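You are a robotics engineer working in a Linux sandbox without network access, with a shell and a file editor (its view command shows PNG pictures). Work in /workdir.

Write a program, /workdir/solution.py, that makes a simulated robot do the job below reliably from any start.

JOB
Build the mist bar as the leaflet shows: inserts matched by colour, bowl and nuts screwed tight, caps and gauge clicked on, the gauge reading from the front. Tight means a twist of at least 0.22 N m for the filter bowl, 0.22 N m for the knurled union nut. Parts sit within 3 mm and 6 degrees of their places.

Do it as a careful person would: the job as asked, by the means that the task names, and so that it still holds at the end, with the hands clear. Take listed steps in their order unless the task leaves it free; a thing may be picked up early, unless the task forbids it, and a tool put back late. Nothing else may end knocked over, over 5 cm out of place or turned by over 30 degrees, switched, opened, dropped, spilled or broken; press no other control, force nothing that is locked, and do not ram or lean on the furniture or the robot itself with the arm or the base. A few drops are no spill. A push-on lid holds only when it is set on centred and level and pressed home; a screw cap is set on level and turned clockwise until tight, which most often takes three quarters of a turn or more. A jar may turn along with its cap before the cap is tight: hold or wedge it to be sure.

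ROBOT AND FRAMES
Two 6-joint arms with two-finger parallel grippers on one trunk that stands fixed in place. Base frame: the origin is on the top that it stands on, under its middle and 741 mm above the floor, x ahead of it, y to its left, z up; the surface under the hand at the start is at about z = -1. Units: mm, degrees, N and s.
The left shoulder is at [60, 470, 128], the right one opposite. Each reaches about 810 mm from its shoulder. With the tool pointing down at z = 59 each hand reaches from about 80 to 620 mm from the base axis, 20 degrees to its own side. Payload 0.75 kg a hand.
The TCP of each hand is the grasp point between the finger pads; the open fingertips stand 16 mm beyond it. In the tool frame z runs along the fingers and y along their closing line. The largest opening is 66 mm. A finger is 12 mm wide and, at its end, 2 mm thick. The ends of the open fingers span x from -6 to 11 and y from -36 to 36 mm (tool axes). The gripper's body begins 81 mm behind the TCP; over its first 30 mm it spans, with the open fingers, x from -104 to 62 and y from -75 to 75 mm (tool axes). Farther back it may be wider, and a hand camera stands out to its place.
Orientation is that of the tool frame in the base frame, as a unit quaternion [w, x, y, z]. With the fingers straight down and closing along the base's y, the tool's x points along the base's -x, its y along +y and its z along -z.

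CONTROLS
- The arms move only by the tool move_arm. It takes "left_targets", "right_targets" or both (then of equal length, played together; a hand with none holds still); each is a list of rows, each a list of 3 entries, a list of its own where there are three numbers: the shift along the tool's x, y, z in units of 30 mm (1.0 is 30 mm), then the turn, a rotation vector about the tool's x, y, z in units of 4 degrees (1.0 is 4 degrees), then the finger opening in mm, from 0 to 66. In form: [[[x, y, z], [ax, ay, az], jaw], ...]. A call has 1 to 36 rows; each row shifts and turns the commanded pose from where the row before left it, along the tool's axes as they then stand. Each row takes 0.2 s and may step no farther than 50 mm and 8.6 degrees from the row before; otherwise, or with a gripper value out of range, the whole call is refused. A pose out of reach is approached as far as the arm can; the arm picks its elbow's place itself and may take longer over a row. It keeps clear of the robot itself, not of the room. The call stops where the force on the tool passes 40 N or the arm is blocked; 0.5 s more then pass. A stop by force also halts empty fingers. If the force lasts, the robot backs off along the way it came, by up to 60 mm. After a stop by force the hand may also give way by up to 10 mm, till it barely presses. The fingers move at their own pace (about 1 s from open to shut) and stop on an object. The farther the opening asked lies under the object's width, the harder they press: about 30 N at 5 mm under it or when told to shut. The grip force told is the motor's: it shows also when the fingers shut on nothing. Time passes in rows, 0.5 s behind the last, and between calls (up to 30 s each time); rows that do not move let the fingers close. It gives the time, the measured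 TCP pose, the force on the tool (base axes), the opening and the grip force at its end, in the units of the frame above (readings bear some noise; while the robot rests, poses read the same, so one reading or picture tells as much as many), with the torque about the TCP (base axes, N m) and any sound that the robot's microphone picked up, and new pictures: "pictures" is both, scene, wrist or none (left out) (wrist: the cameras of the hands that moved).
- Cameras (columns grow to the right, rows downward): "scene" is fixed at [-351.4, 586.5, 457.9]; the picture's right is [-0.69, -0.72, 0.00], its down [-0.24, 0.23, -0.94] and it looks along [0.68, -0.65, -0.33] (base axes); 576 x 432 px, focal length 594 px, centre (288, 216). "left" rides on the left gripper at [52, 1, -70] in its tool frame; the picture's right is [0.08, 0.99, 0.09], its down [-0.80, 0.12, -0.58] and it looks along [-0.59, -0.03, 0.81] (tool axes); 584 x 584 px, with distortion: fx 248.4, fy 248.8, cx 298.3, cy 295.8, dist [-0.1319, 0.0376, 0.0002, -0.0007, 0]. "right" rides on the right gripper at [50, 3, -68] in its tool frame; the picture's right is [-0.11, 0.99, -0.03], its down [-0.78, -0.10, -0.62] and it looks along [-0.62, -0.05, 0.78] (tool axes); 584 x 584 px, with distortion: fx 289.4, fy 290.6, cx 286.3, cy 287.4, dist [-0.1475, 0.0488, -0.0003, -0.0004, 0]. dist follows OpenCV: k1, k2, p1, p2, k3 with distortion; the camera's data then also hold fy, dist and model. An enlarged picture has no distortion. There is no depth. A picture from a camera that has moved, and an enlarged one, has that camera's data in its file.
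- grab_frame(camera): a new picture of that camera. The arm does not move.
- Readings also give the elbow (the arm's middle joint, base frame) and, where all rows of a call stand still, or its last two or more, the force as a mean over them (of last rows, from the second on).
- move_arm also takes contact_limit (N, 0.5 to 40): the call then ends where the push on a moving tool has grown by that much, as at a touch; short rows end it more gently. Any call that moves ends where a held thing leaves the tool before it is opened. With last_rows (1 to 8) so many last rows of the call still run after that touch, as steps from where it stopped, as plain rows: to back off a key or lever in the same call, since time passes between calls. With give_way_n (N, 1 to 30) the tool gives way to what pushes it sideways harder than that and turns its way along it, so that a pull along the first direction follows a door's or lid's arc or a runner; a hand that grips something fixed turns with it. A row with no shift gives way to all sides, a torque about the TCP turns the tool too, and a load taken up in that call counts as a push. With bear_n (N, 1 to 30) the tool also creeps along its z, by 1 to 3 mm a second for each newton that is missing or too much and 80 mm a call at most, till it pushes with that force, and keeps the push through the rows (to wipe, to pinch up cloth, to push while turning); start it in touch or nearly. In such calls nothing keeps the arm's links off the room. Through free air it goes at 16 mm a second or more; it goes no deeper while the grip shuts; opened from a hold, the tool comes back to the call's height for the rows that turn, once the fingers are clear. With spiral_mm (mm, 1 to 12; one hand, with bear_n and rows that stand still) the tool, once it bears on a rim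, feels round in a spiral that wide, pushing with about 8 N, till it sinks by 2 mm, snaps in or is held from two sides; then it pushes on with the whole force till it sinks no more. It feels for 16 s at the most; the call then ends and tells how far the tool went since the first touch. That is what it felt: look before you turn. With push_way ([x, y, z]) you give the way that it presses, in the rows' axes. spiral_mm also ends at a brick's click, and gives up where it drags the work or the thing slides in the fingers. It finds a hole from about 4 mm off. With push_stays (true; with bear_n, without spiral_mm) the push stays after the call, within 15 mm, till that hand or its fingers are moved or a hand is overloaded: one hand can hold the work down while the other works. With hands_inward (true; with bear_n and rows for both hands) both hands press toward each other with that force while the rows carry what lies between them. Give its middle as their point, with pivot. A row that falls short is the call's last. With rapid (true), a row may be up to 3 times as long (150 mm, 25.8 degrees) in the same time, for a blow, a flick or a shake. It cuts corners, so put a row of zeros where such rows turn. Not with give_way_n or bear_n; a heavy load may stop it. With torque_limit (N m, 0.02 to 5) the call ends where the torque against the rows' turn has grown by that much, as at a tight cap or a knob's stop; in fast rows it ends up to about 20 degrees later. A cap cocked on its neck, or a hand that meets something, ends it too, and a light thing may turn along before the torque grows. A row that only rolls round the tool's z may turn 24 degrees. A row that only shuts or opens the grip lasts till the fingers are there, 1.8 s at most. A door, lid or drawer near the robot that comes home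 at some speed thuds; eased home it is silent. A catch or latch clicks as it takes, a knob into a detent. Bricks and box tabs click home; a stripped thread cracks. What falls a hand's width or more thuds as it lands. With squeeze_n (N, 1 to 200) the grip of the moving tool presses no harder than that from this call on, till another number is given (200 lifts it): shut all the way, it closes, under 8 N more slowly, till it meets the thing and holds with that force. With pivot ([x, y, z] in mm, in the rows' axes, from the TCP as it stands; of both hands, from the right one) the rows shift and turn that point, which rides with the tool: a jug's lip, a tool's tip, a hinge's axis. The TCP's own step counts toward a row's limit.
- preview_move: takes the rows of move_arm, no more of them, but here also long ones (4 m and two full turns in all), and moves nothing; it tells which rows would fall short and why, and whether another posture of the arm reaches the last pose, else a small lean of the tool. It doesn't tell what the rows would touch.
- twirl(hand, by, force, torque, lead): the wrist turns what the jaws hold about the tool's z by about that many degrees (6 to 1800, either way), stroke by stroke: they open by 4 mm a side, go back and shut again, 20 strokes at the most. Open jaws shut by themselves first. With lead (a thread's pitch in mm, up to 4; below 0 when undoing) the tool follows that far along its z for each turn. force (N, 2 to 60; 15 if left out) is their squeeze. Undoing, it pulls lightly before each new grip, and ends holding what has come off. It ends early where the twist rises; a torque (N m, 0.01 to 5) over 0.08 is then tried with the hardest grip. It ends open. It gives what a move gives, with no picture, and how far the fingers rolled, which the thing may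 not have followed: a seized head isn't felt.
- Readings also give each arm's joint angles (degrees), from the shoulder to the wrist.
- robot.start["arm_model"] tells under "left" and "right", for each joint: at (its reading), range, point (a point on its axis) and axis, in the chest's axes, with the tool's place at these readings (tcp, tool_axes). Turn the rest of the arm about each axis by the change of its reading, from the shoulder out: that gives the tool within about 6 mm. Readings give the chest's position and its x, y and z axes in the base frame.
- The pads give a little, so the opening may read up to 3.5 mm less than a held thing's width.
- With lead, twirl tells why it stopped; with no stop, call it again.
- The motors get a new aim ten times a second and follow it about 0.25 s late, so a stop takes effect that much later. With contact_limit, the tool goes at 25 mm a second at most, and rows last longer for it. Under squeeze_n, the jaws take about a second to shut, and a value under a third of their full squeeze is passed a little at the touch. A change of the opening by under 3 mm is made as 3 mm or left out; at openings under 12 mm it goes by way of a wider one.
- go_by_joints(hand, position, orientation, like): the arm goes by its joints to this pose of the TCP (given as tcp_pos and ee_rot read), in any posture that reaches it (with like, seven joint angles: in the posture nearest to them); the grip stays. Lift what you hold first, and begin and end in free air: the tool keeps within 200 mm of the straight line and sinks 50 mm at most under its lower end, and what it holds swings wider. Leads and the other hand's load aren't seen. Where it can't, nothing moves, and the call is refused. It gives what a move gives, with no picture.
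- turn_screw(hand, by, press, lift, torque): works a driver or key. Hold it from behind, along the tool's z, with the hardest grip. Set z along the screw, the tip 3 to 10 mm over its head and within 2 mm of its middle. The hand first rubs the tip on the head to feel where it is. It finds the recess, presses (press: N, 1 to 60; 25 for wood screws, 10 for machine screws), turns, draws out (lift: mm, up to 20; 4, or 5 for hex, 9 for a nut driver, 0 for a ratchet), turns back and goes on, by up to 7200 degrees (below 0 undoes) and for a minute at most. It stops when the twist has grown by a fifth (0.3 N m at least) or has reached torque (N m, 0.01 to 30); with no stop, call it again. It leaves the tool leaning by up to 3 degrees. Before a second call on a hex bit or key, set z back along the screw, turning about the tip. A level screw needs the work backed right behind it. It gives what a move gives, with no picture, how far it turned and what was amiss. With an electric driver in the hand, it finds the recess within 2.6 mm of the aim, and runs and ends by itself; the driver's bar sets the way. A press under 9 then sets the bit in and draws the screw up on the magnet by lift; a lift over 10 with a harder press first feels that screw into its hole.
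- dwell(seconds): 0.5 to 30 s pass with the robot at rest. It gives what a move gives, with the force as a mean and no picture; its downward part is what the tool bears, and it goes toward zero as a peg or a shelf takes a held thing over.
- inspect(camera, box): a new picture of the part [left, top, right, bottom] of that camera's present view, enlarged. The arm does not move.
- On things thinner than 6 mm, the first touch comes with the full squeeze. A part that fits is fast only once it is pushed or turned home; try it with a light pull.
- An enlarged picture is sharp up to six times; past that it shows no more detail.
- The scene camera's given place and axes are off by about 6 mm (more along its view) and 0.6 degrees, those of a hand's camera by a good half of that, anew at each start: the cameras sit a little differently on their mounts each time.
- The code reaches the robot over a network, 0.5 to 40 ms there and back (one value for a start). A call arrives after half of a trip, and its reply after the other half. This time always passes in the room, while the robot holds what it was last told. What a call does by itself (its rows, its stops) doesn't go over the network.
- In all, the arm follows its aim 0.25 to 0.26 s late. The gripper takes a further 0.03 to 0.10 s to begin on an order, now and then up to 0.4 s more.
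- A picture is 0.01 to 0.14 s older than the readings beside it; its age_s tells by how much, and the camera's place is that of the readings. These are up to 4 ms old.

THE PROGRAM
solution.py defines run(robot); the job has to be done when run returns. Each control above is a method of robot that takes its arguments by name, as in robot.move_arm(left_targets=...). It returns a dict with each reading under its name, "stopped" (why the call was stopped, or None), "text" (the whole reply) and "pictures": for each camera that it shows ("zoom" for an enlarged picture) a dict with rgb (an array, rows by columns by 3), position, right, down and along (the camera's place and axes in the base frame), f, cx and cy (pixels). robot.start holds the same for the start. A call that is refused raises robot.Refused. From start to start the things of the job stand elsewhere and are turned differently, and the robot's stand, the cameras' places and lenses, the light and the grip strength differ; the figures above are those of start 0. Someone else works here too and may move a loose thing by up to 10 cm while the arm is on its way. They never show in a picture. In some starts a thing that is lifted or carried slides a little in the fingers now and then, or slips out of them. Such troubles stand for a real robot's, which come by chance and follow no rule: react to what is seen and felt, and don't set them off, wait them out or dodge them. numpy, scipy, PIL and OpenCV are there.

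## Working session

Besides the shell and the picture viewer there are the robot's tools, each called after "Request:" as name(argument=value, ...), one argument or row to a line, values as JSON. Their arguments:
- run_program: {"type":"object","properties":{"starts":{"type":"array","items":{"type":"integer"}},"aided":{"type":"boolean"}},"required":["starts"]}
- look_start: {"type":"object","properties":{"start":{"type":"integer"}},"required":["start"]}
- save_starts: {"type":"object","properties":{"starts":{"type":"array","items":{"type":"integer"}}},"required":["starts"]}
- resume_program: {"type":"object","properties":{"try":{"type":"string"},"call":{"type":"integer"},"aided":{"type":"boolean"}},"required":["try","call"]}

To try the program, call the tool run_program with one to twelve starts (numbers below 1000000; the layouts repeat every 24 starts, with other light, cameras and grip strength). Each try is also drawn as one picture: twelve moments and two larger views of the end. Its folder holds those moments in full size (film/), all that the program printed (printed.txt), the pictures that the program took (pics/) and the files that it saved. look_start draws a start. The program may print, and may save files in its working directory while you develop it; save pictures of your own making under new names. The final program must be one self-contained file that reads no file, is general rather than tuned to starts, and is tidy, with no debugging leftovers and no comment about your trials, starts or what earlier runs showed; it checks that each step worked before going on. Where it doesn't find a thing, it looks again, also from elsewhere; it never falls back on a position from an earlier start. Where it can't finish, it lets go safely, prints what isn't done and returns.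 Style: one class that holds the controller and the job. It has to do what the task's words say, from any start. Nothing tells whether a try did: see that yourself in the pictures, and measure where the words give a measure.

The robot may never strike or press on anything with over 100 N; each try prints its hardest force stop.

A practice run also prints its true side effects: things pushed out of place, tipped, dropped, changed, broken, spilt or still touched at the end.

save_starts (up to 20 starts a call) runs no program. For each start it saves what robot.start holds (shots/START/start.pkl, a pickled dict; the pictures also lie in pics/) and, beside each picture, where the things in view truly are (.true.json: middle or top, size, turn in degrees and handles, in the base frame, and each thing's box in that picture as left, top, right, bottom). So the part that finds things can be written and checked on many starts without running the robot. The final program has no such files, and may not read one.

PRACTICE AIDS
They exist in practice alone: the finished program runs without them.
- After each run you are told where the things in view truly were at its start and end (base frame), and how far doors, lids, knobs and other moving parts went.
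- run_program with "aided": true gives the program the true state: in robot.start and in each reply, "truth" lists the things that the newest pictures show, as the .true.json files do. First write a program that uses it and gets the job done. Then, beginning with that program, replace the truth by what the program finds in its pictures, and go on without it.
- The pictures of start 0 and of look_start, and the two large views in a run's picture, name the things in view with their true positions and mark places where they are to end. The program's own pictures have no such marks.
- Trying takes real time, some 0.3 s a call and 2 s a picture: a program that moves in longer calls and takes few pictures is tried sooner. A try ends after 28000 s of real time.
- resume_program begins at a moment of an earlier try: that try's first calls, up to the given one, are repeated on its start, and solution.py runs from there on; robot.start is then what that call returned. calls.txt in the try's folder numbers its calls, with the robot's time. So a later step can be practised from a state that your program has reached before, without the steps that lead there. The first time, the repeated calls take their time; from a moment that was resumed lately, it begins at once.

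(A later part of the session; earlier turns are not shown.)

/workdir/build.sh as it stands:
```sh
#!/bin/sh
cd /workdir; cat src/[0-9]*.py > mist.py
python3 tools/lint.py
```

```bash
cd /workdir && cat src/00_head* src/05* src/07*; cat solution.py; grep -n "cap" runs/073_start132/out.txt | tail -80 | cut -c1-220
```

```text
"""Builds the mist bar of the leaflet with two soft arms and their hand cameras.

The arms first calibrate themselves from overlapping pictures of the bench. Every part is a
body of revolution: it is spotted by colour, located by fitting its outline to the pictures,
measured again between the fingers, fitted, and checked in place before the next one is taken.
Lengths are in mm and angles in radians unless a name says otherwise.
"""
from collections import Counter
from functools import lru_cache
from itertools import combinations, permutations, product
from types import SimpleNamespace as Record

import cv2
import numpy as np
from scipy.linalg import block_diag
from scipy.sparse import coo_matrix
from scipy.sparse.csgraph import connected_components, dijkstra
from scipy.spatial import Delaunay, cKDTree
from scipy.spatial.transform import Rotation

cv2.setNumThreads(1)

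DEG = np.pi / 180
UP = np.array([0.0, 0.0, 1.0])
HANDS = ("left", "right")

# The arms: link lengths, the bend built into the upper arm, and the joints with their ranges and stiffness.
UPPER_ARM, FOREARM, WRIST_TO_TCP, ELBOW_CRANK = 305.85, 300.0, 199.7, 11.227 * DEG
JOINTS = [0, 1, 3, 4, 5, 6]
JOINT_LOW = np.array([-170, -95, 24, -120, 14, -170]) * DEG
JOINT_HIGH = np.array([170, 67, 170, 120, 123, 170]) * DEG
STIFFNESS = np.array([250, 250, 320, 100, 100, 100]) * 1000.0
# How far friction keeps each joint behind its aim, and how the shoulder's friction and droop grow with its burden.
FRICTION = np.array([0.15, 0.7, 0.45, 0.12, 0.21, 0.09]) * DEG
BURDEN_FRICTION, BURDEN_DROOP = 0.47 * DEG, 0.8 * DEG
# Expected size of the calibration terms: joint offsets, sag, camera shift and camera turn.
CALIBRATION_SPREAD = np.r_[np.array([1, 1, 1, 2, 2, 2, .3, .3, .6, .6]) * DEG, [3.5] * 3, [0.3 * DEG] * 3]

# Views from above everything on the bench: bearing (toward the other arm), radius, and in degrees
# the hand's roll, its lean outward and its lean sideways.
TRAVEL_HEIGHT = 335.0
SURVEY = [(-20, 330, 0, 0, 0), (5, 250, 120, 0, 0), (15, 470, -25, 18, 0), (30, 380, -110, 0, 15),
          (40, 300, 20, -10, -15), (48, 520, 0, 22, 0), (60, 440, 100, 5, 0), (70, 400, -50, 0, -12),
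          (78, 470, 10, 12, 10), (95, 250, 40, 0, 0), (125, 260, -20, 8, 0)]

# A finger in sections along the tool's z: its back and front (x), and its inner and outer face beyond the opening.
FINGER = [(16, -0.5, 9, 0, 1.5), (0, -7, 13, 1.3, 8), (-20, -15, 17, 3, 17), (-37, -22, 21, 4.5, 24),
          (-55, -27, 30, 6, 27)]
# The point between the pads at which parts are held, and the middle between the fingertips.
PINCH, FINGERTIPS = (3.5, 0, 12), (4, 0, 16)
# The rest of the hand as boxes in the tool frame, and a box round both fingers.
HAND_BOXES = [((-35, -75, -112), (33, 75, -80)), ((-112, -24, -140), (-35, 24, -92)), ((33, -10, -93), (62, 10, -70)),
              ((-35, -30, -220), (25, 30, -110))]
FINGERS_BOX = ((-15, -36, -80), (15, 36, 16))
HAND_CORNERS = np.array([list(product(*zip(*box))) for box in HAND_BOXES])
# The robot's own parts on the bench, as profiles: the base of each arm, and that of the leaning mast between them.
ARM_BASE = [(120, 0), (110, 12), (70, 12), (70, 60), (55, 62), (50, 220)]
MAST_BASE, MAST_LEAN = [(56, 0), (54, 56), (43, 58), (43, 112), (22, 114)], 0.4
SPINS = np.arange(36) * 10 * DEG
# Half the cells of a scan across an outline, and the fit's score from which a part counts as seen.
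SCAN, SURE = 24, 0.28
# Outline points that a picture shows closer together than this count once, as on a rim that is seen edge on.
OUTLINE_SPACING = 1.5

# Profiles (radius, height) at nominal size. The bar's necks count their height from the bench.
SHAPES = {
    "seal": [(20.8, 0), (24.4, 0.6), (24.4, 7.3), (20.8, 8), (19.5, 6.7), (19.5, 1.5)],
    "screen": [(12.4, 0.8), (12.4, 7.3), (12.7, 51.2), (12.4, 58.4), (11.6, 60), (9.3, 57.8), (9.3, 1.4)],
    "bowl": [(20.7, 0), (24, 0), (24, 20), (22.4, 20.3), (22.4, 57), (19.3, 60), (0, 60), (0, 54), (19.5, 54),
             (19.5, 1.5)],
    "insert": [(0, 0), (6.9, 1), (6.9, 12), (10.1, 12), (10.1, 13.9), (5.9, 13.9), (5.9, 26.8), (4.6, 28), (1.7, 28),
               (0, 28)],
    "riser": [(6.3, 0), (10.2, 1.1), (10.2, 3.1), (8.4, 3.9), (8.4, 58.5), (5, 60), (4.95, 68.8), (3.9, 70), (2.2, 70),
              (0, 70), (0, 18), (6.3, 18)],
    "nut": [(11.5, 1), (15.2, 0), (15.3, 20), (8.9, 20), (8.9, 14.6), (11.5, 14)],
    "cap": [(5.3, 0), (9, 0), (9, 15.9), (4, 20.9), (2.2, 20.9), (0, 20.9), (0, 10.6), (5.3, 10.6)],
    "gauge": [(0, 0), (4.9, 1), (4.9, 12), (8, 12), (8, 20), (20, 20), (20, 36.5), (18, 38), (2, 38), (0, 38)],
    "filter": [(0, 35), (25, 35), (25, 47.9), (19, 49), (18.8, 68.4), (15.3, 69), (14.2, 67.7), (14.2, 50), (9, 50),
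               (9, 72.8), (7, 75), (0, 75)],
    "socket": [(5.3, 45), (10.9, 44.7), (10.9, 62.3), (10.3, 63), (6.8, 63), (5.3, 61.3)],
    "port": [(7.2, 45), (15.9, 45), (15.9, 46.5), (10.9, 47), (11, 62.7), (8.2, 63), (7.2, 61.9)],
}

# The tilts in degrees at which a part can rest, the height at which it shows best when it stands, and its tones.
RESTS = {"seal": (0,), "screen": (0, 90), "bowl": (0, 88, 180), "insert": (0, 74, 108), "riser": (0, 92),
         "nut": (0, 90, 180), "cap": (0, 90), "gauge": (0, 90, 52, 180)}
TELLTALE = {"seal": 7, "screen": 58, "bowl": 40, "insert": 15, "riser": 52, "nut": 17, "cap": 15, "gauge": 37}
TONES = {"seal": ["red"], "screen": ["white"], "bowl": ["blue"], "insert": ["blue", "red", "green"],
         "riser": ["white"] * 3, "nut": ["dark"] * 3, "cap": ["yellow"] * 3, "gauge": ["white"]}
# The tones by which coloured parts are told from close by, and the parts for which other things are easily taken.
HUES = {"red": "red", "green": "green", "blue": "blue", "yellow": "amber"}
PLAIN = ("screen", "riser", "cap")

# The bar, with x from the filter toward the outlets and its front toward -y: its necks, and boxes that hold it.
NECKS = [("filter", 0), ("socket", 67.5), ("port", 129.5), ("port", 191), ("port", 252.5)]
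BAR_BOXES = [((-27, -18, 0), (277, 18, 45)), ((-60, -11, 12), (292, 11, 36)), ((28, -39, 0), (46, 39, 6)),
             ((213, -39, 0), (231, 39, 6)), ((28, -21, 0), (46, 21, 48)), ((213, -21, 0), (231, 21, 48))]
BOARD_SIZES, BOARD_TOP, HOLDER_TOP = [(220, 190), (170, 170)], 10.0, 19.0
# How far the leaflet leans back for each mm of its height.
LEAFLET_SLOPE = 0.577

# The plan of the bench on which pictures are compared: the size of a cell, its corner and its cells along x and y.
CELL, PLAN_CORNER, PLAN_SIZE = 2.5, np.array([-350.0, -850.0]), (480, 680)

# How a part is held and fitted. pinch: the grip's height over its foot; aside: the grip's distance from its axis;
# meets: the heights of its foot where it passes onto something; seat: that height at the end, and tight: after
# screwing; squeeze and push: forces in N; pad: the opening with which the fingertips can press on its top.
HANDLING = {
    "seal": Record(pinch=7.5, aside=21.95, width=4.9, squeeze=15, meets=[69], seat=49, tight=None, push=20, pad=41),
    "screen": Record(pinch=42, aside=0, width=24.4, squeeze=15, meets=[75], seat=50, tight=None, push=12, pad=20),
    "bowl": Record(pinch=40, aside=0, width=44.8, squeeze=200, meets=[110, 69], seat=63.5, tight=56.6, push=3, pad=0),
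    "insert": Record(pinch=22.5, aside=0, width=11.8, squeeze=25, meets=[63], seat=51.5, tight=None, push=8, pad=0),
    "riser": Record(pinch=40, aside=0, width=16.8, squeeze=25, meets=[79], seat=65, tight=None, push=8, pad=0),
    "nut": Record(pinch=10.5, aside=0, width=30.8, squeeze=200, meets=[135, 110], seat=60, tight=54.3, push=3, pad=24),
    "cap": Record(pinch=7.5, aside=0, width=18, squeeze=200, meets=[135], seat=124.2, tight=None, push=10, pad=0),
    "gauge": Record(pinch=28, aside=0, width=40, squeeze=200, meets=[63], seat=52, tight=None, push=14, pad=34),
}
# Two parts are let go above their seats: the seal is pressed down from there, and a nut slides down by itself.
RELEASE = {"seal": 66.5, "nut": 80}
GENTLE = 3
CLICKING = ("cap", "gauge")
PITCH = 2.0
TIGHT_TORQUE = 0.22
# Seen from above, the needle at rest points this far from the bar's x when the gauge reads from the front.
NEEDLE = -135 * DEG
# The angles in degrees between the hand and a part's axis: for fitting it, and for turning it over on the bench.
FITTING_TILTS = [0, 10, -10, 20, -20]
TURNING_TILTS = [38, -38, 48, -48, 60, -60, 90, -90, 135, -135]
# Sideways steps with which a part that catches on an edge is tried again.
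NUDGES = np.array([(0, 0, 0), (0, 0, 0), (1, 0, 0), (-0.5, 0.9, 0), (-0.5, -0.9, 0), (-1.7, 0, 0), (0.9, 1.5, 0),
                   (0.9, -1.5, 0)])
import sys; sys.path.insert(0,'/workdir')
from dev import *
def run(robot): clumsy(robot,['seal','screen','insert','insert','riser','nut','nut','cap','cap','gauge'],late=True,patience=24)
1:63   confirm cap 0.62 d -0.3,-0.4,1.5 r 0.1,-0.1 at 285.0,242.7,1.6 #11 [0.62,0.10,0.10 0.62]
2:65   confirm cap 0.58 d -0.8,0.1,2.0 r -0.1,-0.3 at 227.8,118.0,2.4 #0 [0.58,0.57,0.57 0.58]
3:67   confirm cap 0.59 d -0.6,0.2,1.6 r -0.1,-0.2 at 260.6,185.8,2.1 #0 [0.59,0.58,0.57 0.58]
382:1025 STEP cap 2 1814s
384:1027   locate cap 0.58 d -0.3,-0.2,-0.1 r -0.2,-0.1 at 227.9,117.7,2.5 #0 [0.58,0.40]
386:1033   grip cap 0.61 d -0.2,-0.1,-0.2 r -0.1,-0.2 at 228.1,117.4,48.1 #0 [0.61,0.60,0.60]
388:1034   ! DROP cap 94,-43,189
389:1034 SETBACK RuntimeError('the cap slipped out of the fingers')
391:1037   fitted cap 0.17 d 0.0,0.0,0.0 r 0.0,0.0 at 125.6,-37.4,112.9 #0 [0.17,0.12,0.26 0.17] NO
393:1039   fitted cap 0.09 d 0.0,0.0,0.0 r 0.0,0.0 at 128.1,-38.1,112.7 #0 [0.09,0.11,0.11 0.23] NO
395:1041   fitted cap 0.19 d 0.0,0.0,0.0 r 0.0,0.0 at 125.7,-37.6,112.9 #17 [0.03,0.06,0.03 0.19] NO
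399:1043 STEP cap 2 1856s
400:1049 stock 1 missing [] ['cap 40,-98,2 t87']
401:1049 SETBACK RuntimeError("the cap can't be taken where it was seen")
403:1049 STEP cap 2 1887s
404:1055 stock 1 missing [] ['cap 40,-98,2 t88']
405:1055 SETBACK RuntimeError("the cap can't be taken where it was seen")
407:1055 STEP cap 2 1930s
408:1061 stock 1 missing [] ['cap 41,-98,2 t88']
409:1061 SETBACK RuntimeError("the cap can't be taken where it was seen")
411:1061 STEP cap 2 1976s
412:1069   confirm cap 0.56 d 0.9,-0.2,-2.7 r 1.0,0.9 at 48.5,-104.9,4.0 #14 [0.08,0.56,0.10 0.56]
413:1069 stock 1 missing [] ['cap 41,-98,4 t90']
414:1069 SETBACK RuntimeError("the cap can't be taken where it was seen")
416:1070 STEP cap 2 2031s
417:1078   confirm cap 0.57 d 0.1,-0.1,-0.6 r 3.6,3.6 at 48.4,-104.9,3.9 #17 [0.14,0.55,0.08 0.57]
418:1078 stock 1 missing [] ['cap 41,-98,3 t94']
420:1080   locate cap 0.52 d -0.6,0.7,1.1 r 0.0,-2.0 at 47.9,-104.8,2.2 #0 [0.52,0.44]
422:1088   grip cap 0.44 d -0.2,-0.4,0.3 r -0.0,-0.3 at 37.7,-115.1,44.2 #0 [0.44,0.45,0.47]
423:1090   grip cap 0.42 d -0.2,-0.0,0.5 r 0.0,0.4 at 213.3,-110.3,38.1 #0 [0.42,0.45,0.43]
426:1100   locate cap 0.72 d -0.4,-1.0,-0.1 r 0.2,0.0 at 213.9,-108.6,2.1 #0 [0.72,0.55]
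428:1109   grip cap 0.63 d -0.4,-0.3,0.2 r -0.1,-0.4 at 213.2,-107.8,47.0 #0 [0.63,0.63,0.63]
429:1111   grip cap 0.66 d 0.3,0.0,-0.6 r 0.1,0.1 at 224.1,-180.1,29.5 #0 [0.66,0.66,0.64]
432:1121   locate cap 0.69 d 0.7,0.2,-0.3 r 0.2,-0.3 at 224.1,-181.2,-5.7 #0 [0.69,0.53]
434:1128   grip cap 0.61 d -0.1,-0.3,0.3 r -0.0,0.2 at 225.0,-181.2,39.2 #0 [0.61,0.61,0.60]
436:1129   ! DROP cap 154,-32,172
437:1129 SETBACK RuntimeError('the cap slipped out of the fingers')
439:1131   fitted cap 0.12 d 0.0,0.0,0.0 r 0.0,0.0 at 125.6,-37.6,114.8 #0 [0.12,0.06,0.11 0.16] NO
441:1133   fitted cap 0.24 d 0.0,0.0,0.0 r 0.0,0.0 at 128.1,-38.2,114.4 #22 [0.03,0.02,0.06 0.24] NO
443:1135   fitted cap 0.17 d 0.0,0.0,0.0 r 0.0,0.0 at 125.3,-38.2,114.6 #17 [0.02,0.02,0.03 0.17] NO
447:1137 STEP cap 2 2168s
448:1143 stock 1 missing ['cap'] []
449:1149 stock 1 missing [] ['cap 296,-205,3 t88']
451:1151   locate cap 0.67 d 0.4,-0.5,-0.1 r -0.4,-2.4 at 300.9,-213.7,2.3 #0 [0.67,0.44]
453:1159   grip cap 0.64 d -0.2,-0.3,-0.7 r 0.1,-0.4 at 301.9,-212.7,47.0 #0 [0.64,0.64,0.64]
454:1161   grip cap 0.66 d 0.2,0.0,-0.2 r -0.1,0.2 at 223.8,-178.8,29.2 #0 [0.66,0.65,0.62]
457:1171   locate cap 0.68 d 1.0,0.4,-0.1 r -0.0,-0.2 at 223.6,-181.5,-6.1 #0 [0.68,0.52]
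459:1177   grip cap 0.64 d -0.3,-0.3,0.2 r 0.1,-0.2 at 223.7,-181.3,38.9 #0 [0.64,0.64,0.64]
463:1182   grip cap 0.65 d -0.1,-0.0,0.1 r -0.0,-0.1 at 149.5,-34.5,151.5 #0 [0.65,0.63,0.63]
464:1186   grip cap 0.61 d -0.1,-0.0,0.1 r 0.2,-0.2 at 123.5,-38.1,127.2 #0 [0.61,0.61,0.61]
466:1200   fitted cap 0.63 d 0.3,0.3,-0.3 r 0.3,-0.3 at 125.1,-37.2,118.0 #0 [0.63,0.62]
469:1214   fitted cap 0.68 d 0.1,0.1,-1.2 r 0.2,0.2 at 125.0,-37.2,117.0 #0 [0.68,0.68]
470:1214 STEP cap 3 2273s
472:1217   locate cap 0.60 d 0.0,-0.2,-0.4 r -0.1,-0.3 at 260.4,185.6,2.5 #0 [0.60,0.40]
474:1227   grip cap 0.61 d -0.4,-0.1,-0.2 r -0.1,-0.0 at 260.1,185.8,47.2 #0 [0.61,0.61,0.61]
477:1230   grip cap 0.62 d 0.0,0.0,0.0 r 0.0,0.0 at 128.6,-8.2,148.0 #0 [0.62,0.62,0.62]
478:1234   grip cap 0.70 d 0.0,0.0,0.0 r 0.0,0.0 at 139.6,21.6,129.0 #0 [0.70,0.70,0.70]
481:1245   fitted cap 0.67 d -0.1,-0.1,0.2 r 0.2,-0.3 at 139.3,21.3,116.1 #0 [0.67,0.68]
482:1245 STEP cap 4 2308s
484:1247   locate cap 0.60 d -0.5,-0.1,-0.7 r -0.1,-0.2 at 285.3,242.3,2.4 #0 [0.60,0.38]
486:1253   grip cap 0.65 d -0.2,-0.1,0.0 r -0.1,-0.1 at 284.3,242.2,47.9 #0 [0.65,0.65,0.66]
489:1256   grip cap 0.70 d 0.1,-0.0,-0.2 r 0.0,0.0 at 183.9,70.4,146.5 #0 [0.70,0.67,0.67]
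490:1259   grip cap 0.68 d 0.0,0.0,0.0 r 0.0,0.0 at 154.3,79.6,131.5 #0 [0.68,0.68,0.68]
493:1271   fitted cap 0.69 d 0.2,-0.1,-0.7 r -0.2,-0.3 at 154.7,79.2,117.8 #0 [0.69,0.69]
```

```bash
cd /workdir && ls runs/073_start132 | head -30; sed -n 460,510p runs/073_start132/out.txt | cut -c1-220; grep -n -i "snap\|heard" runs/073_start132/calls.txt | head; tail -3 runs/073_start132/calls.txt | cut -c1-300; cat dev.py | head -150
```

```text
calls.txt
end.pkl
film
film.png
fits
log.pkl
out.txt
pics
printed.txt
s1025.pkl
s1034.pkl
s1043.pkl
s1049.pkl
s1055.pkl
s106.pkl
s1061.pkl
s1069.pkl
s1070.pkl
s1129.pkl
s1137.pkl
s114.pkl
s1214.pkl
s1245.pkl
s1271.pkl
s1285.pkl
s1291.pkl
s168.pkl
s177.pkl
s187.pkl
s292.pkl
1179   neck port 0.42 d -0.9,1.2,2.1 r 0.0,0.0 at 126.5,-36.9,-8.8 
1181   neck port 0.42 d 0.1,-0.3,0.3 r 0.0,0.0 at 126.5,-37.3,-9.1 
1181   sight_neck riser 0.53 d 0.0,-0.0,0.0 r 0.1,0.0 at 124.4,-37.9,59.7 
1182   grip cap 0.65 d -0.1,-0.0,0.1 r -0.0,-0.1 at 149.5,-34.5,151.5 #0 [0.65,0.63,0.63]
1186   grip cap 0.61 d -0.1,-0.0,0.1 r 0.2,-0.2 at 123.5,-38.1,127.2 #0 [0.61,0.61,0.61]
1196   press 13.7/-6 10.6/4 8.2/4 6.8/3 5.9/4 5.5/3 4.9/11 4.9/15 4.9/1 xy 1.0,0.3
1200   fitted cap 0.63 d 0.3,0.3,-0.3 r 0.3,-0.3 at 125.1,-37.2,118.0 #0 [0.63,0.62]
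1210   ! None snap
1211   press 9.6/-1 5.6/4 4.1/6 4.1/7 3.9/13 3.7/18 3.0/17 2.9/0 xy 0.9,-0.8
1214   fitted cap 0.68 d 0.1,0.1,-1.2 r 0.2,0.2 at 125.0,-37.2,117.0 #0 [0.68,0.68]
1214 STEP cap 3 2273s
1214   plan left 0  0s
1217   locate cap 0.60 d 0.0,-0.2,-0.4 r -0.1,-0.3 at 260.4,185.6,2.5 #0 [0.60,0.40]
1225   shut -1.1 32.7
1227   grip cap 0.61 d -0.4,-0.1,-0.2 r -0.1,-0.0 at 260.1,185.8,47.2 #0 [0.61,0.61,0.61]
1229   neck port 0.38 d 0.3,0.1,-0.5 r 0.0,0.0 at 140.0,21.8,-7.3 
1229   sight_neck riser 0.53 d -0.1,0.0,-0.1 r -0.1,-0.1 at 139.7,21.3,58.5 
1230   grip cap 0.62 d 0.0,0.0,0.0 r 0.0,0.0 at 128.6,-8.2,148.0 #0 [0.62,0.62,0.62]
1234   grip cap 0.70 d 0.0,0.0,0.0 r 0.0,0.0 at 139.6,21.6,129.0 #0 [0.70,0.70,0.70]
1240   ! None snap
1241   press 14.3/4 11.0/4 9.1/5 6.0/3 3.0/4 2.4/12 1.5/16 1.5/-2 xy -0.3,0.1
1245   fitted cap 0.67 d -0.1,-0.1,0.2 r 0.2,-0.3 at 139.3,21.3,116.1 #0 [0.67,0.68]
1245 STEP cap 4 2308s
1245   plan left 0  0s
1247   locate cap 0.60 d -0.5,-0.1,-0.7 r -0.1,-0.2 at 285.3,242.3,2.4 #0 [0.60,0.38]
1251   shut -1.3 32.2
1253   grip cap 0.65 d -0.2,-0.1,0.0 r -0.1,-0.1 at 284.3,242.2,47.9 #0 [0.65,0.65,0.66]
1255   neck port 0.40 d 0.1,0.3,-1.0 r 0.0,0.0 at 154.3,80.0,-4.9 
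1255   sight_neck riser 0.50 d -0.1,0.1,0.8 r -0.1,-0.0 at 154.3,79.8,58.7 
1256   grip cap 0.70 d 0.1,-0.0,-0.2 r 0.0,0.0 at 183.9,70.4,146.5 #0 [0.70,0.67,0.67]
1259   grip cap 0.68 d 0.0,0.0,0.0 r 0.0,0.0 at 154.3,79.6,131.5 #0 [0.68,0.68,0.68]
1267   press 14.4/4 10.6/4 8.6/4 4.6/2 1.5/4 0.2/6 0.0/11 -0.1/14 0.0/1 xy 0.6,-0.6
1268   ! None snap
1271   fitted cap 0.69 d 0.2,-0.1,-0.7 r -0.2,-0.3 at 154.7,79.2,117.8 #0 [0.69,0.69]
1271 STEP gauge 1 2342s
1271   plan right 0  0s
1274   needle True 40.8 off -13.3
1274   locate gauge 0.61 d 0.1,0.3,-0.7 r -0.1,-0.0 at 22.2,-167.2,-5.9 #0 [0.61,0.40]
1274   plan right 10  1s
1276   needle True 0.2 off -13.5
1276   locate gauge 0.63 d 0.4,-0.3,-0.2 r -0.2,-0.2 at 22.2,-167.7,-5.8 #0 [0.63,0.36]
1281   shut -2.1 33.5
1283   needle True -0.5 off -13.2
1283   grip gauge 0.64 d -0.1,-0.2,0.0 r -0.1,0.1 at 22.5,-167.7,39.0 #0 [0.64,0.64,0.64]
1284   ! None thud
1285   ! DROP gauge 94,-93,230
1285 SETBACK RuntimeError('the gauge slipped out of the fingers')
1287   neck socket 0.06 d -0.7,0.7,-0.0 r 0.0,0.0 at 109.7,-95.7,-4.7 
1287   needle True -47.7 off -47.7
1287   fitted gauge 0.05 d 0.0,0.0,0.0 r 0.0,0.0 at 110.3,-96.4,46.3 #0 [0.05,0.07,0.03 0.07] NO
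1289   neck socket 0.02 d -0.8,0.2,0.0 r 0.0,0.0 at 110.2,-95.6,-4.8 
1421 2668.4 s inspect
1422 2671.2 s move_arm
1423 2675.5 s move_arm
"""development wrapper: logging, state saving, offline replay"""
import os
os.environ['OPENBLAS_NUM_THREADS']='1'; os.environ['OMP_NUM_THREADS']='1'
import pickle, time, glob, json, sys
from mist import *
np.set_printoptions(precision=2,suppress=True,linewidth=200)
_out=[None]
def P(*a):
    if _out[0] is None: _out[0]=open('out.txt','w')
    print(*a,file=_out[0]); _out[0].flush()
class Logged:
    def __init__(s,robot):
        s._r=robot; s.start=robot.start; s.Refused=robot.Refused; s.f=open('log.pkl','wb'); s.n=0; s.rec('start',{},robot.start)
    def rec(s,name,kw,r):
        d={k:v for k,v in r.items() if k!='pictures'}
        d['pictures']={c:{k:v for k,v in p.items() if k!='rgb'} for c,p in r.get('pictures',{}).items()}
        pickle.dump((s.n,name,kw,d),s.f); s.f.flush()
    def __getattr__(s,name):
        def f(**kw):
            s.n+=1
            try: r=getattr(s._r,name)(**kw)
            except s.Refused as e:
                s.rec(name,kw,{'refused':str(e)}); raise
            s.rec(name,kw,r); return r
        return f
def readlog(run):
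    L=[];f=open(run+'/log.pkl','rb')
    while True:
        try: L.append(pickle.load(f))
        except Exception: break
    cnt={}
    for n,name,kw,r in L:
        for c,p in r.get('pictures',{}).items():
            if c not in cnt: cnt[c]=iter(sorted(glob.glob(f'{run}/pics/*_{c}.png'),key=lambda x:int(os.path.basename(x).split('_')[0])))
            p['file']=next(cnt[c],None)
    return L
class Diverged(BaseException): pass
class Replay:
    class Refused(Exception): pass
    def __init__(s,run,strict=False):
        s.L=readlog(run); s.n=0; s.start=s.load(s.L[0][3]); s.strict=strict
    def load(s,r):
        r=dict(r); r['pictures']={c:dict(p,rgb=cv2.imread(p['file'])[:,:,::-1]) for c,p in r['pictures'].items()}; return r
    def __getattr__(s,name):
        def f(**kw):
            s.n+=1
            if s.n>=len(s.L) or s.L[s.n][1]!=name: raise Diverged(s.n)
            if 'refused' in s.L[s.n][3]: raise s.Refused(s.L[s.n][3]['refused'])
            return s.load(s.L[s.n][3])
        return f
def fits(run):
    run='/workdir/runs/'+run; f={n:r['pictures']['zoom']['file'] for n,_,_,r in readlog(run) if 'zoom' in r.get('pictures',{})}; h=open(run+'/fits/all.pkl','rb')
    while True:
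        try: r=pickle.load(h)
        except EOFError: return
        r.load=lambda r=r:setattr(r.view,'rgb',np.ascontiguousarray(cv2.imread(f[r.n])[:,:,::-1])) or r.view; yield r
def truth(start):
    T={}
    for c in('scene','left','right'):
        for t in json.load(open(f'/workdir/shots/{start%24}/pics/000_{c}.true.json'))['things']: T[t['name'],tuple(t['centre'])]=t
    return list(T.values())
def save_state(b,path,views=False):
    d={k:v for k,v in b.__dict__.items() if k not in('robot','reading','cells') and not callable(v)}
    if not views: d['survey_views']=[]; d['matches']={}
    pickle.dump(d,open(path,'wb'))
def load_state(b,path):
    b.holdups=[]
    b.__dict__.update(pickle.load(open(path,'rb'))); b.cells=PLAN_CORNER+CELL*np.dstack(np.meshgrid(*map(np.arange,PLAN_SIZE)))
    if getattr(b,'boards',0): b.on_boards=b.floor(np.dstack([b.cells,b.cells[...,0]*0]))>b.table
def extra(r): return {k:v for k,v in r.items() if not k.startswith(('left_','right_','chest','left joints','right joints')) and k not in('text','pictures','truth','clock') and v is not None}
def resumed(robot,state,cls=None):
    b=(cls or MistBarBuilder).__new__(cls or MistBarBuilder); b.robot=Logged(robot); b.dice=np.random.default_rng(0).standard_normal((2000,7)); load_state(b,state)
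    b.call('dwell',seconds=0.5)
    return b
def cube(c,r): return np.array(c)+np.array([[1,0,0],[-1,0,0],[0,1,0],[0,-1,0],[0,0,1],[0,0,-1]])*r*1.2
def F(v,d=1): return ','.join(f'{x:.{d}f}' for x in np.ravel(v))
class Traced(MistBarBuilder):
    def p(s,*a): P(s.robot.n,*a)
    def fit(s,things,views,freedom,reaches=(6.,2.),hiding=()):
        who=sys._getframe(1).f_code.co_name; t=things[0]; m=s.middle(t); ax=t.pose[:3,2].copy()
        sc=super().fit(things,views,freedom,reaches,hiding)
        s.last_scores.append(sc)
        if who not in('take_stock','find_bar','weigh','refit','score'): s.report(who,things,views,hiding,m,ax,sc)
        return sc
    last_scores=[]
    def refit(s,t,view,trials,*a):
        who=sys._getframe(1).f_code.co_name.replace('fit_on_neck','fitted'); m=s.middle(t); ax=t.pose[:3,2].copy(); Traced.last_scores=[]
        ok=super().refit(t,view,trials,*a); L=s.last_scores; k=int(np.argmax([a-b[3] for a,b in zip(L,trials)]))
        s.report(who,[t],[view],s.neighbours(t),m,ax,L[k],f'#{k} [{F(L[:3],2)}'+(f' {max(L[3:]):.2f}' if L[3:] else '')+']'+('' if ok else ' NO')); return ok
    def report(s,who,things,views,hiding,m,ax,sc,more=''):
            t=things[0]
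            v=views[-1]; R=v.tool[:3,:3]
            s.p(' ',who.replace('measure_',''),t.kind,f'{sc:.2f} d',F((s.middle(t)-m)@R),'r',F(np.cross(ax,t.pose[:3,2])@R[:,:2]/DEG),'at',F(t.pose[:3,3]),more)
            sys.path.insert(0,'/workdir/tools'); from draw import draw
            os.makedirs('fits',exist_ok=True); k=0
            while os.path.exists(f'fits/{s.robot.n}_{k}.jpg'): k+=1
            cv2.imwrite(f'fits/{s.robot.n}_{k}.jpg',draw(s,v,things,hiding,size=300,margin=1.5))
            lite=lambda T:[Record(kind=t.kind,pose=t.pose.copy(),tone=getattr(t,'tone',None)) for t in T]
            pickle.dump(Record(n=s.robot.n,who=who,scale=s.scale,score=sc,things=lite(things),hiding=lite(hiding),view=Record(**{a:b for a,b in vars(v).items() if a in('pose','tool','jaw','focal','centre','held')})),open('fits/all.pkl','ab'))
    def call(s,control,**kw):
        r=super().call(control,**kw)
        if r.get('stopped') or r.get('heard'): s.p('  !',str(r.get('stopped'))[:90],r.get('heard'))
        if s.trail is not None: s.trail.append(s.watch())
        return r
    trail=None
    def press(s,arm,goal,*a,**k):
        s.watch=lambda:f'{s.tool(arm)[2,3]-goal[2,3]:.1f}/{s.push_on(arm):.0f}'; s.trail=[s.watch()]
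        try: return super().press(arm,goal,*a,**k)
        finally: s.p('  press',' '.join(s.trail),'xy',F(s.tool(arm)[:2,3]-goal[:2,3])); s.trail=None
    def stroke(s,arm,part,neck,tilt,spins,drags):
        q=s.joints(arm)[5]; s.watch=lambda:((s.joints(arm)[5]-q)/DEG,s.twist_on(arm,part),np.linalg.norm((carried(s.tool(arm),PINCH)-neck.pose[:3,3])[:2]),s.opening(arm)); s.trail=[s.watch()]
        spin,most=super().stroke(arm,part,neck,tilt,spins,drags); T=np.array(s.trail); s.trail=None
        if most>.15 or spin>spins[1]+2*DEG: s.p('  tighten',' '.join(f'{a:.0f}/{t:.2f}' for a,t,_,_ in T[-14:]),f'drift {T[:,2].max():.1f} o {T[0,3]}>{T[-1,3]} drag {np.median(drags):.2f}')
        return spin,most
    def settle(s,arm,goal,point=(0,0,0),**kw):
        ok=super().settle(arm,goal,point,**kw)
        if not ok: s.p('  unsettled',sys._getframe(1).f_code.co_name,F(carried(s.tool(arm),point)-carried(goal,point)),F(turn_of(s.tool(arm)@inverse(goal))/DEG),'F',F(s.reading[arm.name+'_force'],0))
        return ok
    def close_on(s,arm,part,*a):
        try: return super().close_on(arm,part,*a)
        finally:
            if sys._getframe(1).f_code.co_name=='pick': s.p('  shut',f'{s.opening(arm)-s.width(part):.1f}',s.reading[arm.name+'_gripper_force'])
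    def plan_move(s,part,neck):
        t=time.process_time(); m=super().plan_move(part,neck)
        s.p('  plan',m.arm.name,f'{wrapped(np.arctan2(m.grip[0,2],m.grip[2,2])-np.pi)/DEG:.0f}','' if m.last else F(m.goal[:3,3],0),f'{time.process_time()-t:.0f}s'); return m
    def read_needle(s,view,g):
        a=g.pose[:3,0].copy(); ok=super().read_needle(view,g); s.p('  needle',ok,f'{np.cross(a,g.pose[:3,0])[2]/DEG:.1f} off {np.cross(s.seat_of(g,s.necks[1])[:3,0],g.pose[:3,0])[2]/DEG:.1f}'); return ok
    def plan_strokes(s,*a):
        r=super().plan_strokes(*a); s.p('  strokes',r[0].name,r[1],F(r[2]/DEG,0)); return r
    def take_stock(s,*a):
        parts=s.parts; miss=[p for p in parts if p.pose is None]; super().take_stock(*a)
        s.p('stock',len(miss),'missing',[p.kind for p in parts if p.pose is None],[f'{p.kind} {F(s.middle(p),0)} t{np.arccos(p.pose[2,2].clip(-1,1))/DEG:.0f}' for p in miss if p.pose is not None and (len(miss)<16 or p.pose[2,2]<.9)])
    def survey(s):
        super().survey(); s.p('survey scale',f'{s.scale:.3f} table {s.table:.1f} necks',F(s.necks[0].pose[:3,3]),F(s.necks[4].pose[:3,3]),[k.tone for k in s.necks[2:]],f'{time.time()-s.t0:.0f}s')
    until=0
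    def do_step(s,kind,neck):
        if len(s.steps_left())<=s.until: save_state(s,f's{s.robot.n}.pkl'); raise Halt()
        save_state(s,f's{s.robot.n}.pkl'); s.p('STEP',kind,[k is neck for k in s.necks].index(True),f'{time.time()-s.t0:.0f}s')
        try: return super().do_step(kind,neck)
        except Exception as e:
            s.p('SETBACK',repr(e)); s.fails+=1
            if type(e) not in(RuntimeError,LookupError): P(0,'TRACE',__import__('traceback').format_exc()[-700:].replace('\n',' | ')); raise Halt()
            if s.fails>s.patience: raise Halt()
            raise
    def recover(s,kind,neck,lost):
        save_state(s,f's{s.robot.n}.pkl')
        try: super().recover(kind,neck,lost); s.p('recovered',[p.kind for p in neck.parts])
        except Exception as e:
            s.p('SETBACK',repr(e),'in recover'); s.fails+=1
            if type(e) not in(RuntimeError,LookupError): P(0,'TRACE',__import__('traceback').format_exc()[-700:].replace('\n',' | ')); raise Halt()
```

```bash
cd /workdir && ./build.sh && cp mist.py solution.py && cp mist.py state/mist_074.py && df -h . | tail -1 && du -sh runs && wc solution.py
```

```text
/dev/vda        252G   16G   67G  19% /
13G	runs
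  1908  13098 107589 solution.py
```

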